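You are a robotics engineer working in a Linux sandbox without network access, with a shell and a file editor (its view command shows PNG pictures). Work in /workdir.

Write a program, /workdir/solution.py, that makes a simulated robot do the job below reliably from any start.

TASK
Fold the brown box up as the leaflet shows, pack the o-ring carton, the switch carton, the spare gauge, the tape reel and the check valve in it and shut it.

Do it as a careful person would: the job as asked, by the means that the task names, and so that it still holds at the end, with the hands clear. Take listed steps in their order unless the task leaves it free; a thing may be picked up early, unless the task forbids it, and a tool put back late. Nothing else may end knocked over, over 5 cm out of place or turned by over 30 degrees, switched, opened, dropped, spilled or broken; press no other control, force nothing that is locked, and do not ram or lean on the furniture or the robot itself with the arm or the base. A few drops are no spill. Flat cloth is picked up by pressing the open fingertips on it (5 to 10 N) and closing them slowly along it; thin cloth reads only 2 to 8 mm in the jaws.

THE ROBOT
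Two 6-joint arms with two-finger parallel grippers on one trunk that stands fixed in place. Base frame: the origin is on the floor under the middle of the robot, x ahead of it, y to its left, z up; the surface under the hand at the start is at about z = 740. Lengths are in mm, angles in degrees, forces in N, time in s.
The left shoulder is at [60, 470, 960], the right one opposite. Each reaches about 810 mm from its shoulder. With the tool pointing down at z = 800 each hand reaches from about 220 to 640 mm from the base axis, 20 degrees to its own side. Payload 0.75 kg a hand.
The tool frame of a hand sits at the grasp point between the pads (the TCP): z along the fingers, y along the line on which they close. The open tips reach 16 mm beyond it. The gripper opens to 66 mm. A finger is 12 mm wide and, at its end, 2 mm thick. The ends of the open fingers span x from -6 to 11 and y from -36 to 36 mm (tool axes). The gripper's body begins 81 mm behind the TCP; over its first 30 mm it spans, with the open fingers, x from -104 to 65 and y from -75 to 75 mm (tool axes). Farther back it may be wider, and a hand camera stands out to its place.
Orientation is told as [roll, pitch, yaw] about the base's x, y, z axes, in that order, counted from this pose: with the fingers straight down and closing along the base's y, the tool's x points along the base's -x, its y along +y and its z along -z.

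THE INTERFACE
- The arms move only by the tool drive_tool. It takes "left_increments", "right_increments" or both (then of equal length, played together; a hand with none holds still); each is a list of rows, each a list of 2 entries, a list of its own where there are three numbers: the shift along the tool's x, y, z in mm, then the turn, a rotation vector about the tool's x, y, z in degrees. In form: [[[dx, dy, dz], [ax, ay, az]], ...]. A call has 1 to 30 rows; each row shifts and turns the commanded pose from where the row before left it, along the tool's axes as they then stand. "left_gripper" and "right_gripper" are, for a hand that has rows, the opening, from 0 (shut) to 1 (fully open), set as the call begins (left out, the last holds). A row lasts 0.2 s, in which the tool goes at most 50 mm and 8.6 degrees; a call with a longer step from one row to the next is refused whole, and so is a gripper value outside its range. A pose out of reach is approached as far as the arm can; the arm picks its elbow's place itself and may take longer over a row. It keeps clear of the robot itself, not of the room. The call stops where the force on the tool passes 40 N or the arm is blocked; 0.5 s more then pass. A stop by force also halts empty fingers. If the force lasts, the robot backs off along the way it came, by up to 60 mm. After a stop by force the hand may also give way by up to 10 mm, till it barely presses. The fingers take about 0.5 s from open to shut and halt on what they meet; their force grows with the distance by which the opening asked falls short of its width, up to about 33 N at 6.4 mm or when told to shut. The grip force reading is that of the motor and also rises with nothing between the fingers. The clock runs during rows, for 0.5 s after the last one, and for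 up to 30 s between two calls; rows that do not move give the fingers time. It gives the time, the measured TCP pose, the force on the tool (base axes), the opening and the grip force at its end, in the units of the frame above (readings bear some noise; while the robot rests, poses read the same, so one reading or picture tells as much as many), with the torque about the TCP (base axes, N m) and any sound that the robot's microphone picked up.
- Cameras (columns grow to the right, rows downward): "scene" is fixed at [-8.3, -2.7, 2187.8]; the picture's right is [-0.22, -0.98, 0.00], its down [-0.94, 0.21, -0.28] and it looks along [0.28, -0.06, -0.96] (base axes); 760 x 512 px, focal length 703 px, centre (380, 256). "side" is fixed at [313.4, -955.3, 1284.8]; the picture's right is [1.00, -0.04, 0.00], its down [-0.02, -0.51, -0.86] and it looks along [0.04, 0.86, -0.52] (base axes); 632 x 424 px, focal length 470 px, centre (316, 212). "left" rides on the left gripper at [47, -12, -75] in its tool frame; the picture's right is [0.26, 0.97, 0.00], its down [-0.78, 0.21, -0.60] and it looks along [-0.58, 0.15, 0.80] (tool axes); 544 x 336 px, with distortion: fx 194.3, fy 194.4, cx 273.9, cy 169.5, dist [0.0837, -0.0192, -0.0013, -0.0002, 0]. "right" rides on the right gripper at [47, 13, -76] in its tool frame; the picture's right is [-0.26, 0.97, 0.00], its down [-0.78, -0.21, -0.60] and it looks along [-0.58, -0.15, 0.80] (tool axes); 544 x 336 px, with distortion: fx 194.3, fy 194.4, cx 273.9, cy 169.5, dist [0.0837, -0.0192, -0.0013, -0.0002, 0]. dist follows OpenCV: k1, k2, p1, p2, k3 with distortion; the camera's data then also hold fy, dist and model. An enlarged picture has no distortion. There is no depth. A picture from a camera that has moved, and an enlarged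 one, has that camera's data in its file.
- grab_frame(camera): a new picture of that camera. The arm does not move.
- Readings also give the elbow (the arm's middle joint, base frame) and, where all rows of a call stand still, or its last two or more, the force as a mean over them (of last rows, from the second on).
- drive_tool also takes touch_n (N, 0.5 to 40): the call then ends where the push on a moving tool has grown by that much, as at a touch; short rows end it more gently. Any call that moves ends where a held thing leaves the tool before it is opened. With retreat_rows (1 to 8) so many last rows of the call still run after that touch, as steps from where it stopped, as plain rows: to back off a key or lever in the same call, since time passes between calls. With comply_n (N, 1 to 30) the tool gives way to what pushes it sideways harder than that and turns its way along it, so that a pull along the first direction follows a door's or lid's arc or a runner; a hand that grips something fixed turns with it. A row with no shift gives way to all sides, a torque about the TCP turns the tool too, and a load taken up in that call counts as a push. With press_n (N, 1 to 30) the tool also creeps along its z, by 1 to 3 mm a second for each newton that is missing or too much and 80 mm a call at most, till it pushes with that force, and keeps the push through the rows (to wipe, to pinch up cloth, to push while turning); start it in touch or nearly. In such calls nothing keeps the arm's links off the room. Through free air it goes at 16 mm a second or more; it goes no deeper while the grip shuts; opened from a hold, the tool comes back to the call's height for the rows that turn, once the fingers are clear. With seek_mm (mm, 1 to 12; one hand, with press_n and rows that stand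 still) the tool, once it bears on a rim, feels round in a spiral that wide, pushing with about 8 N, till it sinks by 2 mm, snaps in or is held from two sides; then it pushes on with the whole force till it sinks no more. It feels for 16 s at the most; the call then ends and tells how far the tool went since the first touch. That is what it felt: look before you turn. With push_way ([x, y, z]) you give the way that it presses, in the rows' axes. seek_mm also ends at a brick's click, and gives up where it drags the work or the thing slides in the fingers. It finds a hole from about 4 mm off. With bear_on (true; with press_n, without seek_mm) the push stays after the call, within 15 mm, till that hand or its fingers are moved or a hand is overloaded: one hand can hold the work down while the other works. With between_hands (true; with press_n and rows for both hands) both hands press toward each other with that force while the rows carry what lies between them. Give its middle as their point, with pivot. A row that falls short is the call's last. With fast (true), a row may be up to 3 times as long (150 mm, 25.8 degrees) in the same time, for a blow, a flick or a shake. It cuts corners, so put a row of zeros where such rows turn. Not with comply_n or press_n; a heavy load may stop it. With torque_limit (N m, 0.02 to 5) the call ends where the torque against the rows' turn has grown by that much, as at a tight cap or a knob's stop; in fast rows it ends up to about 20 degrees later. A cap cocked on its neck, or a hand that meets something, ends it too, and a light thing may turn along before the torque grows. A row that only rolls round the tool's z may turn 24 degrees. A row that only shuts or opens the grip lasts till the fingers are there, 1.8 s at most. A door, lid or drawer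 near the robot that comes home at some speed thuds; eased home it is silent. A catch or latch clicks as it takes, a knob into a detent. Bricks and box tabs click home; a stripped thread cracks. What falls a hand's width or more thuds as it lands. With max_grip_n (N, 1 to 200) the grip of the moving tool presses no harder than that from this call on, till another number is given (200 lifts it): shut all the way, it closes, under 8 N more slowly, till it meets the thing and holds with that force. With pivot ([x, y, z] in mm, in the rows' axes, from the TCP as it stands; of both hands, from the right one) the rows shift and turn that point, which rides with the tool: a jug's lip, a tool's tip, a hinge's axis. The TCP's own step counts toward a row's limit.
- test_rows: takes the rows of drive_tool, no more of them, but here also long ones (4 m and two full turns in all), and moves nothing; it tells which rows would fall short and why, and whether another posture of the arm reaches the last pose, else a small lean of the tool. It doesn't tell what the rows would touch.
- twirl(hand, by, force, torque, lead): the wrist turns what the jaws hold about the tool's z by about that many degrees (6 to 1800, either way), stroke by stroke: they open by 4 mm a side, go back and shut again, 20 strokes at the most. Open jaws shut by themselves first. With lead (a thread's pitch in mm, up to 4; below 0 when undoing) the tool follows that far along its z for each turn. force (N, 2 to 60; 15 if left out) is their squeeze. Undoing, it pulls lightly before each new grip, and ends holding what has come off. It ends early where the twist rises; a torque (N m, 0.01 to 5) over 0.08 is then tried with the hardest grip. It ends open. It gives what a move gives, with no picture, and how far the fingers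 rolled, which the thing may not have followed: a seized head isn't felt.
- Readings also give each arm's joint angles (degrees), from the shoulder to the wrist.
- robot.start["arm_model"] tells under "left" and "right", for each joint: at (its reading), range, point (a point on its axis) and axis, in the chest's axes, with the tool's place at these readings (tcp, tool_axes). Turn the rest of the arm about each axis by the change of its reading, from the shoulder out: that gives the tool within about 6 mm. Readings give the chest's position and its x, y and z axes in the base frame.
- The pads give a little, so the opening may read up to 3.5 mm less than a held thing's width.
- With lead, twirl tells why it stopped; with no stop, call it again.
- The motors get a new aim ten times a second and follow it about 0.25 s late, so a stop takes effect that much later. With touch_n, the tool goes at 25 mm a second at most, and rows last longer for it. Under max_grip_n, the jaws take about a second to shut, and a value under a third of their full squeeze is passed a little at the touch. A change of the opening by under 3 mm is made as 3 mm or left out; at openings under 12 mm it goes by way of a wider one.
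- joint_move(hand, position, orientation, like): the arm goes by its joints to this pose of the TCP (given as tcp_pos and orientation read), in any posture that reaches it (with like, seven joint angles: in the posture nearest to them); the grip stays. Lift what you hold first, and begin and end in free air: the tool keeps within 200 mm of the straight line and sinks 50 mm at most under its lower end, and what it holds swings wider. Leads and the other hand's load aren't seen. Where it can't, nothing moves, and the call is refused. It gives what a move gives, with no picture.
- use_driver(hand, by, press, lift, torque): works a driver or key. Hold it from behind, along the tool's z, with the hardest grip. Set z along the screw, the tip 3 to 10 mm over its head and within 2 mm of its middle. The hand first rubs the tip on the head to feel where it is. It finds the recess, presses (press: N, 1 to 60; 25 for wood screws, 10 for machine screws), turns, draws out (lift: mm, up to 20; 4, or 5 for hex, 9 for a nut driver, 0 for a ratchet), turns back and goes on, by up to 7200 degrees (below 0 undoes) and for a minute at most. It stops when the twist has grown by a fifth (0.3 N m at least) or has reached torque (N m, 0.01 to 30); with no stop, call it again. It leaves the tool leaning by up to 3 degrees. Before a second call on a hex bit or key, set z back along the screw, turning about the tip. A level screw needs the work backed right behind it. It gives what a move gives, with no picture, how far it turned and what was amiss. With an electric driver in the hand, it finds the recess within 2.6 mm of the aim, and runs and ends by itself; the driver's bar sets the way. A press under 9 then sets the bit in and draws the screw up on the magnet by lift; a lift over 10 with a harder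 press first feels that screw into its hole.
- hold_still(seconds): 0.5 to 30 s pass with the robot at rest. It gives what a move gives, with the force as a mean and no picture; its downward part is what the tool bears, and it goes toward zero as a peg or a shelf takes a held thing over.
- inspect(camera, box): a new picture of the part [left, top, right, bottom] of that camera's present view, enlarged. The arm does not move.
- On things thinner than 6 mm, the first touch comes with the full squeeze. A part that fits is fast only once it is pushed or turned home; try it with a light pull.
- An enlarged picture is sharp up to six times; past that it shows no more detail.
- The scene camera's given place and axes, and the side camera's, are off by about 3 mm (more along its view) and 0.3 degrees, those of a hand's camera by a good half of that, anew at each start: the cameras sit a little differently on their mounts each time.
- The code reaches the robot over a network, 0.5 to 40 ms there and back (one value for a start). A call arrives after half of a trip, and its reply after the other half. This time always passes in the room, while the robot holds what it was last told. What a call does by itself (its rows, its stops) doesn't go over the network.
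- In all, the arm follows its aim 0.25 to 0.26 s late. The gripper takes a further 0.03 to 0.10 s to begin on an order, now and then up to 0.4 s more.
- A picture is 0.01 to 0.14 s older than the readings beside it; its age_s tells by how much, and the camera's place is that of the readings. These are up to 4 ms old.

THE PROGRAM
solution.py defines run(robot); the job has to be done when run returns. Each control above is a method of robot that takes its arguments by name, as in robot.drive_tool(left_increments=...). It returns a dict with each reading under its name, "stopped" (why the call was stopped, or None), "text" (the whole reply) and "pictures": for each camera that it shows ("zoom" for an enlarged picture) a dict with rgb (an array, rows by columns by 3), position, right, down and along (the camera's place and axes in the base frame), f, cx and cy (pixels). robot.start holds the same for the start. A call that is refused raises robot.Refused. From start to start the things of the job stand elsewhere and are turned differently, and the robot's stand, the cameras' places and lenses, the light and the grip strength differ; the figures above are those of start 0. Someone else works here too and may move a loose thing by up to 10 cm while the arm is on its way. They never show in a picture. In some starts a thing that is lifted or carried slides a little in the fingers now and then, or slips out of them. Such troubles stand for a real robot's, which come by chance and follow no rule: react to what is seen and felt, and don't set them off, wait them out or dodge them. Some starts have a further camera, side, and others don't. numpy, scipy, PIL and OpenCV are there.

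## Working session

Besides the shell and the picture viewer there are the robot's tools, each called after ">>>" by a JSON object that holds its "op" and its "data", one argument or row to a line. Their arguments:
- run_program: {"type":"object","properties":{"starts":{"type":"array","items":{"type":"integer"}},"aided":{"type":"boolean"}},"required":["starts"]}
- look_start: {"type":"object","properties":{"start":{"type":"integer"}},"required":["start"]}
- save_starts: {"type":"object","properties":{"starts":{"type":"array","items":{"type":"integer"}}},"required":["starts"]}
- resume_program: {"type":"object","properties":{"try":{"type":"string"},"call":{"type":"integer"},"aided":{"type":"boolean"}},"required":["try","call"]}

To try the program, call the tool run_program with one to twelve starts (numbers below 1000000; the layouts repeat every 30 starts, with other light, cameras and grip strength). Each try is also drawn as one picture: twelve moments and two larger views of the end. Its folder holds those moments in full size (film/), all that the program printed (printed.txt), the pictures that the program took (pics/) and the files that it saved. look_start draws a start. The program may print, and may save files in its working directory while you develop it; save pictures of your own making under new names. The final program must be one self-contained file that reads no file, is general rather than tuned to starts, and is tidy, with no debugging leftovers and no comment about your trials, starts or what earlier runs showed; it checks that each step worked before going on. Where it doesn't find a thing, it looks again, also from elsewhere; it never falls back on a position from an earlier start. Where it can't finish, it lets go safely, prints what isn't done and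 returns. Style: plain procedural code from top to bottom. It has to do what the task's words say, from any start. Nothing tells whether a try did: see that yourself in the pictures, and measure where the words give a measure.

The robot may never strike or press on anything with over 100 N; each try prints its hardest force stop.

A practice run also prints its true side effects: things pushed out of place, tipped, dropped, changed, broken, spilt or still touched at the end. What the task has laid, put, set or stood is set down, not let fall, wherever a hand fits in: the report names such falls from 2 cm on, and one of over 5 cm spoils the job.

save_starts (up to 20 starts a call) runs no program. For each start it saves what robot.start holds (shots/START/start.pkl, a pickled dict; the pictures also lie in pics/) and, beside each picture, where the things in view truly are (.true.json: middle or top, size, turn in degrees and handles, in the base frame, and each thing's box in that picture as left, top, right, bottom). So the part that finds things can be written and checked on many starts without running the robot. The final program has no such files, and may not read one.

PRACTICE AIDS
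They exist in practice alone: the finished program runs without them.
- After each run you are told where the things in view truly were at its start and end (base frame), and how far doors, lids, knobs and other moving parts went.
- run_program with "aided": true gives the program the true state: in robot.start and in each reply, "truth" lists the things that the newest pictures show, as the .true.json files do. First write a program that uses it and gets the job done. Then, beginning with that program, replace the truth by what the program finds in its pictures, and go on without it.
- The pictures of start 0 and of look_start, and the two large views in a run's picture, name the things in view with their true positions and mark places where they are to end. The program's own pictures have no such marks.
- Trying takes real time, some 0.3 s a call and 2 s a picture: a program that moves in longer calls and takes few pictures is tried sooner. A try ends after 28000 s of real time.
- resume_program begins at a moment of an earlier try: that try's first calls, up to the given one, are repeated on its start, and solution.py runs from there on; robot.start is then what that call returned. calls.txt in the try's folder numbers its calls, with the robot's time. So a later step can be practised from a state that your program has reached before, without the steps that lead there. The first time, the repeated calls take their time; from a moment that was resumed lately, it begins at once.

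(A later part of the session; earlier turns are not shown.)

```bash
cd /workdir; for s in 0 3 5; do echo == $s; cut -c1-230 runs/065_start$s/log.txt | head -70; done
```

```text
== 0
look01 s 323 [] err [-3.9 -3.2 -0.2] 
look02 llllllrrrrrr   err [12.2  0.   0.4] 
things ta [301 380   0][10 -2] o- [370 292 324][10 -1] sp [ 411 -495  196][13  1] sw [ 662 -232    8][12  2] ch [ 256 -366  278][12  0]
carry o-ring carton 0.3 left (0, 0, 0, 0) [430.  420.   -7.7]
  seen 0.9 [0.2 1.8] 0
gripped l d [-0.  -0.5 -1.3] rot [ 0.1  0.3 -0.3] F [0.2 0.3 2.2] w 38.7 15.5 |  box [ 333.   23.  741. -176.]
over l d [-0.3 -1.6 -0.1] rot [-0.2  0.2 -0.3] F [-2.9  0.3  0.7] w 38.7 16.0 | 
down l d [-0.6  0.6 -0.2] rot [ 0.1 -0.3  0.3] F [ 0.8 -0.4  1.4] w 38.7 15.0 | 
things ta [301 380   0][10 -2] o- [430 420  -8][10  0] sp [ 411 -495  196][13  1] sw [ 662 -232    8][12  2] ch [ 256 -366  278][12  0]
carry check valve 1.23 right (180, -10, 0, 0) [ 520.  -440.   183.7]
  seen 0.8 [ 0.2 -2. ] -2
gripped r d [ 0.1 -0.8  0.7] rot [ 0.2  0.  -0.3] F [0.9 0.7 1.4] w 23.4 15.4 | 
  !! stopped in row 4 (right hand): the held thing left the tool; the commanded pose is now the measured one
over r d [-0.   0.4 -0.1] rot [-0.2 -0.  -0. ] F [-3.3 -0.   0.6] w 0.0 23.9 | 
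things ta [301 380   0][10 -2] o- [430 420  -8][10  0] sp [ 411 -495  196][13  1] sw [ 662 -232    8][12  2] ch [ 255 -365  280][13  1]
carry check valve 1.23 right (180, -10, 0, 0) [ 520.  -440.   183.7]
  seen 0.8 [-0.5 -2.8] 0
gripped r d [-0.8 -0.1 -0.8] rot [-0.  -0.1  0. ] F [1.9 0.5 3.2] w 23.4 16.0 | 
  !! stopped in row 4 (right hand): the held thing left the tool; the commanded pose is now the measured one
over r d [-0.4 -1.2  0.1] rot [-0.   0.1 -0.3] F [-3.6 -0.2  0.8] w 0.0 16.3 | 
things ta [301 380   0][10 -2] o- [430 420  -8][10  0] sp [ 411 -495  196][13  1] sw [ 662 -232    8][12  2] ch [ 254 -365  280][12  1]
carry check valve 1.3 right (180, -10, 0, 0) [ 520.  -440.   183.7]
  seen 0.8 [-0.5 -2.8] 0
gripped r d [-0.   0.1 -0.3] rot [ 0.1  0.1 -0. ] F [1.4 0.6 0.4] w 23.4 15.7 | 
over r d [-1.8 -0.2  1. ] rot [0.3 0.1 0. ] F [-3.7  0.1  0.3] w 23.4 16.4 | 
down r d [-0.4  1.2 -0.3] rot [-0.  -0.3  0.6] F [-0.1 -0.7  6.5] w 23.4 15.8 | 
things ta [301 380   0][10 -2] o- [430 420  -8][10  0] sp [ 411 -495  196][13  1] sw [ 662 -232    8][12  2] ch [ 520 -440  184][11  0]
things ta [301 380   0][10 -2] o- [430 420  -8][10  0] sp [ 411 -495  196][13  1] sw [ 662 -232    8][12  2] ch [ 520 -440  184][11  0]
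drag [405. 110. 180.] {'left': ('left', 0, -110, -20, 15, 0), 'right': ('right', 0, 265, -40, 15, -90)}
   lack [-2.6 -1.6 -0. ] [-0.5  0.1 -0. ]  box [ 387.  101.  742. -179.]
   lack [-2.6 -1.6 -0. ] [-0.5  0.1 -0. ] 
   lack [-2.6 -1.6 -0. ] [-0.5  0.1 -0. ] 
look03 s 464 [] err [11.5  0.1 -0.1] 
   cover 0.99
look04 r 185 [-0.   0.   0.  -0.   0.2  0.1] err [11.2 -0.2 -0.1] 
   close 0.00 0.03
    shut ph-2.8 th0.3 w49.5 g8.9 a5.0 ov1.1 sl0.7 tw-0.7 tip(-2.8,3.3) F[-2 -1 19] box-10.2
    r2 ph0.5 th3.9 w48.9 g8.9 a4.5 ov1.1 sl-0.4 tw1.0 tip(-11.4,3.7) F[10 -1 16] box-11.2
    r9 ph7.1 th10.9 w47.4 g16.0 a3.2 ov1.1 sl-0.8 tw2.0 tip(-15.4,3.9) F[ 9 -2 16] box-12.1
    r17 ph15.9 th18.2 w42.0 g15.2 a-2.1 ov0.9 sl-1.0 tw2.9 tip(-15.6,4.5) F[ 9 -1 17] box-15.1
    r26 ph25.6 th27.5 w42.0 g16.1 a-2.0 ov1.0 sl-0.2 tw2.9 tip(-16.1,4.8) F[ 8  0 19] box-16.1
    r35 ph34.8 th11.1 w23.1 g0.1 a-20.5 ov-7.4 sl-0.9 tw-0.1 tip(-14.4,4.4) F[ 1 -2 17] box-15.1
LAB wing- far {'P': 22, 'G': 18, 'H': 4, 'loop': 1, 'way': ['right', 45, 0, -1], 'th0': 0.2, 'es': [0.4], 'e': 0.6, 'w0': -2.0, 'ok': 0, 'w': -21.4, 'top': 27.5, 'th': 9.6}
look05 s 465 [] err [11.6  0.1  0. ] 
   cover 0.99
look06 l 117 [ 0.   0.   0.   0.  -0.1  0. ] err [11.6  0.2  0. ] 
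   close 0.00 0.09
    shut ph-2.6 th0.1 w52.8 g8.3 a-0.1 ov1.0 sl-0.6 tw-0.6 tip(3.2,3.5) F[ 6 -1 18] box-8.6
    r2 ph-0.9 th1.1 w50.4 g9.6 a-2.5 ov0.3 sl-2.5 tw-2.9 tip(-11.5,3.5) F[12  2 22] box-22.3
    r9 ph6.2 th8.1 w50.4 g16.1 a-2.3 ov0.6 sl-2.1 tw-3.9 tip(-16.0,3.8) F[13  2 25] box-25.2
    r17 ph16.2 th18.1 w50.1 g16.3 a-2.4 ov1.0 sl-1.3 tw-4.4 tip(-17.4,4.1) F[13  1 28] box-26.2
    r26 ph26.2 th27.9 w49.8 g15.5 a-2.7 ov1.4 sl-0.4 tw-2.6 tip(-17.4,4.5) F[ 9  2 34] box-26.2
  !! stopped in row 2 (left hand): the held thing left the tool; the commanded pose is now the measured one
    r35 ph35.1 th9.5 w22.5 g0.1 a-29.7 ov-7.0 sl-1.1 tw2.2 tip(-15.9,4.5) F[-1  6 35] box-25.2
  !! stopped in row 2 (left hand): the force on the tool passed its limit at 45 N (the readings are from after the stop); the commanded pose is now the measured one
lab_pinch was stopped: stopped in row 2 (left hand): the force on the tool passed its limit at 45 N (the readings are from after the stop); the commanded pose is now the measured one
look07 s 398 [] err [11.   0.3 -0.1] S-=0(10)
   cover 0.99
things ta [301 380   0][10 -2] o- [430 420  -8][10  0] sp [ 411 -495  196][13  1] sw [ 662 -232    8][12  2] ch [ 520 -440  184][11  0]
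drag [408.  90. 180.] {'left': ('left', 0, -110, 0, 15, 0), 'right': ('right', 0, 265, 0, 15, 0)}
   lack [-1.2  1.4 -0. ] [-2.6  0.5 -0. ] S-=10 W-=10 box [ 399.   90.  742. -180.]
   lack [-1.2  1.4 -0. ] [-2.6  0.5 -0. ] 
   lack [-1.2  1.4 -0. ] [-2.6  0.5 -0. ] 
look08 s 384 [] err [10.9  0.5  0.3] S-=0(10)
   cover 0.99
look09 l 190 [-0.   0.  -0.1  0.2  0.3 -0.1] err [9.9 1.4 0.1] S-=0(10)
   close 0.00 0.14
    shut ph-2.7 th-0.0 w57.6 g8.4 a4.7 ov1.2 sl-0.4 tw-0.8 tip(-1.8,3.6) F[ 1  0 24] box13.9
    r2 ph-0.3 th2.3 w55.2 g9.1 a2.3 ov1.0 sl0.5 tw2.6 tip(-10.4,3.1) F[-10   3  23] box2.9
    r9 ph6.5 th9.2 w54.0 g11.8 a1.3 ov0.8 sl1.0 tw2.3 tip(-16.9,3.5) F[-10   2  23] box-5.1
== 3
look01 s 387 [] err [-0.4  1.6 -0. ] 
look02 llllllrrrrrr   err [-1.9 -1.2 -0.4] 
things ta [465 342   0][-1 -1] o- [305 309 202][-1  0] sp [ 354 -386    0][-3  0] sw [ 648 -272  244][-4  0] ch [ 526 -436  194][-4  0]
carry tape reel 0.16 left (0, 0, 0, 0) [460.  420.   -7.1]
  seen 0.96 [0.2 0.2] 0
gripped l d [ 0.4 -0.7 -1.5] rot [ 0.1 -0.1  0.2] F [ 0.8 -0.2  0.9] w 0.0 5.6 |  box [438.  29. 741. 164.]
things ta [400 328   0][ 0 -2] o- [305 309 202][-1  0] sp [ 354 -386    0][-3  0] sw [ 648 -272  244][-4  0] ch [ 526 -436  194][-4  0]
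carry tape reel 0.21 left (0, 0, 0, 0) [430.  420.   -7.7]
  seen 0.97 [-0.5  0.2] 0
gripped l d [-1.8  0.3 -1.4] rot [ 0.1  0.1 -0.1] F [-0.2  0.5  2.8] w 50.5 15.3 | 
over l d [-0.7  0.1 -0.6] rot [ 0.1  0.  -0. ] F [-3.1  0.3  0.6] w 50.5 15.8 | 
down l d [-1.6  0.8 -1.5] rot [-0.2  0.2  0.3] F [ 0.  -0.2  2.2] w 50.5 15.0 | 
things ta [430 420  -8][-1 -2] o- [305 309 202][-1  0] sp [ 354 -386    0][-3  0] sw [ 648 -272  244][-4  0] ch [ 526 -436  194][-4  0]
carry spare gauge 0.26 right (0, 0, 0, 0) [ 400. -440.    5.]
  seen 0.86 [-1.2 -0.5] -4
gripped r d [-1.6 -1.2 -1.1] rot [ 0.1  0.1 -0. ] F [-0.1  0.5  2.1] w 41.0 14.0 | 
over r d [-0.5 -1.  -0.5] rot [ 0.5 -0.1 -0.5] F [-2.6 -0.3  0.4] w 41.0 14.2 | 
down r d [ 1.5 -0.6 -0.7] rot [-0.2 -0.3  0.3] F [0.9 0.1 3.6] w 41.0 13.7 | 
things ta [430 420  -8][-1 -2] o- [305 309 202][-1  0] sp [ 400 -440    5][-8  1] sw [ 648 -272  244][-4  0] ch [ 526 -436  194][-4  0]
carry o-ring carton 0.55 left (0, 0, 0, 0) [460.  520.    7.1]
  seen 0.87 [-0.5  0.2] 0
gripped l d [-1.5  0.4 -1.1] rot [ 0.   0.3 -0.7] F [ 0.4 -0.4  0.9] w 38.9 15.3 | 
over l d [-0.1  1.2 -0.2] rot [ 0.   0.2 -0.1] F [-3.5 -0.2  0.2] w 38.9 15.4 | 
down l d [-0.9  0.2 -1.1] rot [ 0.1 -0.1 -0.4] F [-1.7 -0.5  4.9] w 38.9 15.4 | 
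things ta [430 420  -8][-1 -2] o- [460 520   7][ 2 -2] sp [ 400 -440    5][-8  1] sw [ 648 -272  244][-4  0] ch [ 526 -436  194][-4  0]
things ta [430 420  -8][-1 -2] o- [460 520   7][ 2 -2] sp [ 400 -440    5][-8  1] sw [ 648 -272  244][-4  0] ch [ 526 -436  194][-4  0]
drag [405. 110. 180.] {'left': ('left', 0, -110, -20, 15, 0), 'right': ('right', 0, 265, -40, 15, -90)}
   lack [-0.9 -3.4 -0. ] [ 1.8 -1.9  0. ]  box [416. 108. 742. 177.]
   lack [-0.9 -3.4 -0. ] [ 1.8 -1.9  0. ] 
   lack [-0.9 -3.4 -0. ] [ 1.8 -1.9  0. ] 
look03 s 465 [] err [-2.1 -1.   0.1] 
   cover 0.99
look04 r 192 [ 0.   0.   0.  -0.   0.1  0. ] err [-2.  -1.1  0.1] 
   close 0.00 0.01
    shut ph-3.1 th0.2 w50.2 g9.4 a5.7 ov1.4 sl-0.5 tw0.1 tip(-2.5,3.0) F[ 1  0 17] box3.0
    r2 ph1.6 th5.4 w49.7 g9.3 a5.3 ov1.3 sl-1.1 tw1.0 tip(-5.9,2.9) F[ 8  4 12] box3.0
    r9 ph7.5 th10.5 w42.4 g11.3 a-1.9 ov1.1 sl-0.9 tw2.1 tip(-4.8,3.1) F[ 9  3 11] box3.0
    r17 ph15.6 th18.2 w42.1 g15.5 a-2.0 ov1.2 sl-0.6 tw2.5 tip(-7.6,3.3) F[ 9  2 14] box1.9
    r26 ph25.5 th28.0 w42.1 g16.4 a-1.9 ov1.4 sl-0.1 tw2.2 tip(-8.7,3.6) F[ 8  2 14] box1.0
    r35 ph34.8 th36.8 w41.9 g15.3 a-2.1 ov1.5 sl-0.7 tw1.4 tip(-8.6,4.1) F[ 5  1 16] box1.0
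    r44 ph43.4 th12.4 w23.5 g0.1 a-18.7 ov-11.2 sl-0.6 tw-1.9 tip(-6.5,3.8) F[-4 -4 22] box1.0
LAB wing- far {'P': 22, 'G': 18, 'H': 0, 'loop': 1, 'way': ['right', 45, 0, -1], 'th0': 0.2, 'es': [0.4], 'e': 0.2, 'w0': -1.3, 'ok': 0, 'w': -21.0, 'top': 36.8, 'th': 11.3}
look05 s 466 [] err [-1.5 -1.1 -0.4] 
   cover 0.99
look06 l 139 [ 0.  0.  0. -0. -0. -0.] err [-1.4 -1.1 -0.4] 
   close 0.00 0.09
    shut ph-2.6 th0.1 w57.2 g9.1 a4.3 ov1.2 sl-0.9 tw-0.1 tip(-1.2,3.1) F[ 4 -2 18] box4.3
    r2 ph1.1 th3.8 w56.7 g8.9 a3.9 ov0.9 sl-2.1 tw-1.4 tip(-5.4,3.2) F[10 -2 20] box1.4
    r9 ph6.9 th9.6 w55.9 g13.1 a3.3 ov0.6 sl-2.4 tw-3.2 tip(-9.6,3.3) F[12 -3 21] box-0.5
    r17 ph12.5 th0.1 w31.1 g0.0 a-20.7 ov-8.3 sl-1.5 tw-5.0 tip(-11.6,3.3) F[-1  3 27] box-1.4
LAB side- far {'P': 30, 'G': 14, 'H': 0, 'loop': 0, 'way': ['left', -70, 4, 1], 'th0': 0.1, 'es': [0.1], 'e': 0.3, 'w0': -2.7, 'ok': 0, 'w': -21.8, 'top': 9.6, 'th': 0.2}
look07 s 464 [] err [-1.4 -1.1 -0.1] 
   cover 0.99
look08 l 204 [ 0. -0. -0. -0.  0.  0.] err [-1.4 -0.8 -0.1] 
   close 0.00 0.07
    shut ph-2.6 th0.1 w58.9 g9.3 a6.0 ov1.3 sl0.1 tw0.8 tip(-3.7,3.1) F[-1  0 18] box3.4
    r2 ph2.1 th5.4 w58.3 g9.4 a5.5 ov1.4 sl-0.6 tw-0.4 tip(-6.0,3.4) F[ 8 -4 12] box2.4
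    r9 ph7.2 th0.1 w41.9 g0.1 a-10.5 ov-6.7 sl-0.5 tw-1.8 tip(-3.4,3.2) F[ 4  0 13] box-1.6
    r17 ph13.8 th0.1 w25.9 g0.1 a-25.9 ov-7.8 sl-0.2 tw-2.8 tip(-1.8,3.4) F[ 3 -1 14] box0.4
LAB side- far {'P': 22, 'G': 18, 'H': 0, 'loop': 0, 'way': ['left', -70, 0, 1], 'th0': 0.2, 'es': [0.3], 'e': 0.2, 'w0': -1.0, 'ok': 0, 'w': -27.0, 'top': 5.4, 'th': 0.1}
look09 s 447 [] err [-1.4 -1.3 -0.5] 
   cover 0.99
look10 l 181 [ 0.  0.  0. -0. -0.  0.] err [-1.3 -1.3 -0.5] 
   close 0.00 0.07
    shut ph-2.5 th0.0 w60.5 g8.5 a7.6 ov1.1 sl0.4 tw0.3 tip(-5.3,3.1) F[-3  1 20] box4.4
    r2 ph1.8 th5.0 w60.2 g9.1 a7.4 ov1.3 sl-1.0 tw-0.3 tip(-6.3,3.4) F[10 -5 20] box3.4
    r9 ph6.9 th10.7 w58.6 g15.5 a6.0 ov1.2 sl-1.5 tw-2.2 tip(-9.3,3.5) F[10 -4 21] box0.2
    r17 ph13.7 th17.5 w58.1 g16.8 a5.8 ov0.7 sl-1.4 tw-4.3 tip(-10.9,3.7) F[10 -3 24] box-0.8
    r26 ph20.6 th1.9 w24.8 g0.1 a-26.5 ov-9.0 sl-0.4 tw-6.7 tip(-9.2,4.1) F[ 2  2 22] box0.2
LAB side- far {'P': 30, 'G': 18, 'H': 0, 'loop': 0, 'way': ['left', -35, 0, 1], 'th0': 0.1, 'es': [0.4], 'e': 0.4, 'w0': 0.6, 'ok': 0, 'w': -28.1, 'top': 17.5, 'th': 2.0}
== 5
look01 s 200 [] err [ 3.5 -7.9 -0.1] 
look02 llllllrrrrrr   err [4.2 6.5 0.4] 
things ta [444 500   0][-2  6] o- [353 344 172][0 6] sp [ 404 -332  318][6 6] sw [ 365 -514   44][8 6] ch [ 547 -490  332][6 8]
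carry spare gauge 0.2 right (0, 0, 0, 0) [ 430.  -420.     7.7]
  seen 0.86 [1. 1.] 2
gripped r d [-0.2  1.2 -0.7] rot [0.2 0.2 0.3] F [-1.4 -0.4  0.8] w 41.0 14.2 |  box [423. -63. 741. -19.]
over r d [-0.6  0.9 -0.5] rot [ 0.2  0.3 -0.2] F [-2.4 -0.2  0.1] w 41.0 14.2 | 
down r d [-1.  -1.4 -0.2] rot [-0.   0.  -0.2] F [ 0.2 -0.2  3.9] w 41.0 14.5 | 
things ta [444 500   0][-2  6] o- [353 344 172][0 6] sp [ 430 -420    8][7 9] sw [ 365 -514   44][8 6] ch [ 547 -490  332][6 8]
carry o-ring carton 0.48 left (180, 0, 0, 0) [520.  420.  173.8]
  seen -0.21 [27.2 27.2] 52
things ta [444 500   0][-2  6] o- [436 390 180][-1  6] sp [ 430 -420    8][7 9] sw [ 365 -514   44][8 6] ch [ 547 -490  332][6 8]
carry o-ring carton 0.29 left (180, 0, 0, 0) [520.  420.  173.8]
  seen 0.89 [ 1.8 -1.2] -2
gripped l d [ 0.  -0.3 -0.9] rot [-0.1  0.1 -0.3] F [ 0.5 -0.2  1.5] w 38.9 14.9 | 
over l d [-0.4  1.2  0.4] rot [-0.1 -0.1 -0.2] F [-3.8 -0.3  0.2] w 38.9 14.7 | 
down l d [-0.9 -1.4 -0.8] rot [ 0.  -0.1 -0.6] F [0.3 0.2 2.4] w 38.9 14.9 | 
things ta [444 500   0][-2  6] o- [520 420 174][2 6] sp [ 430 -420    8][7 9] sw [ 365 -514   44][8 6] ch [ 547 -490  332][6 8]
things ta [444 500   0][-2  6] o- [520 420 174][2 6] sp [ 430 -420    8][7 9] sw [ 365 -514   44][8 6] ch [ 547 -490  332][6 8]
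drag [ 405. -110.  360.] {'right': ('right', 0, -110, 20, 15, 0), 'left': ('left', 0, 265, 0, 15, -90)}
   lack [ 4.2  2.5 -0. ] [-3.9  3.6 -0. ]  box [ 407. -115.  742.   -3.]
   lack [ 4.1  2.9 -0. ] [-4.1  4.1 -0. ] 
   lack [ 3.8  3.  -0. ] [-4.3  4.6 -0. ] 
look03 s 450 [] err [4.4 6.4 0.1] 
   cover 1.00
things ta [444 500   0][-2  6] o- [520 420 174][2 6] sp [ 430 -420    8][7 9] sw [ 365 -514   44][8 6] ch [ 547 -490  332][6 8]
drag [ 405. -110.  360.] {'right': ('right', 0, -110, 20, 15, 0), 'left': ('left', 0, 265, 0, 15, -90)}
   lack [ 3.3  1.7 -0. ] [ 0.2  1.7 -0. ]  box [ 402. -118.  742.   -2.]
   lack [ 3.3  1.7 -0. ] [ 0.2  1.7 -0. ] 
   lack [ 3.3  1.7 -0. ] [ 0.2  1.7 -0. ] 
look04 s 455 [] err [4.9 6.1 1. ] 
   cover 1.00
look05 l 181 [ 0.  0.  0. -0. -0. -0.] err [5.5 5.8 0.8] 
   close 0.00 0.01
    shut ph-3.1 th0.2 w47.4 g9.1 a2.9 ov1.2 sl0.8 tw0.6 tip(1.6,3.4) F[-3  0 18] box-3.4
    r2 ph0.7 th4.2 w47.0 g9.8 a2.6 ov1.2 sl0.1 tw-0.9 tip(-7.2,3.3) F[13 -2 21] box-5.4
    r9 ph6.0 th9.8 w46.7 g12.5 a2.5 ov1.2 sl-0.4 tw-2.5 tip(-12.5,3.5) F[12 -1 22] box-3.3
    r17 ph13.0 th17.1 w46.4 g11.7 a2.4 ov1.2 sl-0.6 tw-4.0 tip(-15.3,3.3) F[11  0 26] box-0.3
    r26 ph20.7 th3.2 w28.8 g0.0 a-14.0 ov-9.8 sl0.7 tw-7.1 tip(-14.7,3.7) F[ 3  6 30] box-0.3
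LAB wing+ far {'P': 30, 'G': 14, 'H': 4, 'loop': 0, 'way': ['left', -45, 0, 1], 'th0': 0.2, 'es': [0.5, 0.2], 'e': 0.2, 'w0': -4.1, 'ok': 0, 'w': -15.7, 'top': 17.1, 'th': 3.2}
look06 s 451 [] err [4.9 6.5 0.9] 
   cover 1.00
look07 r 136 [-0.   0.1  0.1  0.2  0.3  0.1] err [5.6 6.9 1.1] 
   close 0.00 0.03
    shut ph-3.2 th0.1 w56.3 g9.0 a3.4 ov1.7 sl-1.5 tw1.3 tip(-0.8,4.2) F[ 1 -1 17] box-2.9
    r2 ph-1.7 th0.3 w51.2 g8.6 a-1.7 ov0.3 sl-3.4 tw3.1 tip(-13.9,3.9) F[ 6 -2 12] box-17.5
    r9 ph6.0 th0.1 w25.0 g0.1 a-27.6 ov-4.0 sl-1.4 tw2.1 tip(-17.0,3.5) F[ 2 -6 20] box-21.2
LAB side+ far {'P': 22, 'G': 14, 'H': 4, 'loop': 1, 'way': ['right', 70, -4, -1], 'th0': 0.1, 'es': [-0.5], 'e': -0.3, 'w0': -3.6, 'ok': 0, 'w': -27.9, 'top': 0.3, 'th': 0.1}
look08 s 456 [] err [4.5 5.9 0.5] 
   cover 1.00
look09 r 144 [-0. -0.  0.  0. -0.  0.] err [4.6 6.1 0.6] 
   close 0.00 0.01
    shut ph-3.1 th0.0 w58.6 g9.7 a5.7 ov1.7 sl-1.9 tw1.0 tip(-1.6,4.2) F[ 0 -2 20] box-1.7
    r2 ph1.1 th4.6 w57.9 g9.0 a5.1 ov1.6 sl-2.9 tw2.3 tip(-4.8,4.2) F[ 9  2 14] box-2.7
    r9 ph6.8 th10.4 w57.1 g12.8 a4.5 ov1.3 sl-2.9 tw3.9 tip(-8.1,3.7) F[ 8  0 15] box-3.6
    r17 ph14.1 th18.3 w56.6 g10.5 a4.3 ov1.4 sl-2.4 tw5.4 tip(-10.2,3.8) F[ 8  0 15] box-3.6
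    r26 ph22.1 th3.7 w43.4 g0.1 a-6.7 ov-15.6 sl-1.4 tw7.1 tip(-9.5,3.8) F[ 5  0 17] box-4.6
    r35 ph30.6 th3.7 w23.8 g0.0 a-26.3 ov-11.9 sl-0.3 tw7.4 tip(-7.9,3.9) F[ 1  0 15] box-3.6
LAB side+ far {'P': 22, 'G': 14, 'H': 0, 'loop': 0, 'way': ['right', 70, -4, -1], 'th0': 0.1, 'es': [-0.2], 'e': -0.3, 'w0': -1.3, 'ok': 0, 'w': -29.1, 'top': 18.3, 'th': 3.7}
look10 s 449 [] err [4.5 6.6 0.6] 
   cover 1.00
things ta [444 500   0][-2  6] o- [520 420 174][2 6] sp [ 430 -420    8][7 9] sw [ 365 -514   44][8 6] ch [ 547 -490  332][6 8]
drag [422.9 -90.  360. ] {'right': ('right', 0, -110, -20, 15, 0), 'left': ('left', 0, 265, 0, 15, -90)}
   lack [-4.4 -4.3 -0. ] [ 1.3 -1.9 -0. ] W+=3 S+=4 box [417. -93. 742.  -2.]
   lack [-4.4 -4.4 -0. ] [ 0.7 -1.9 -0. ] 
   lack [-2.7 -4.5 -0. ] [-3.9  5.6 -0. ]  box [418. -94. 742.  -2.]
look11 s 449 [] err [4.5 6.5 0.8] 
   cover 1.00
look12 r 92 [ 0.  -0.1 -0.1 -0.2 -0.1 -0.1] err [4.5 6.2 0.8] 
   close 0.00 0.02
```

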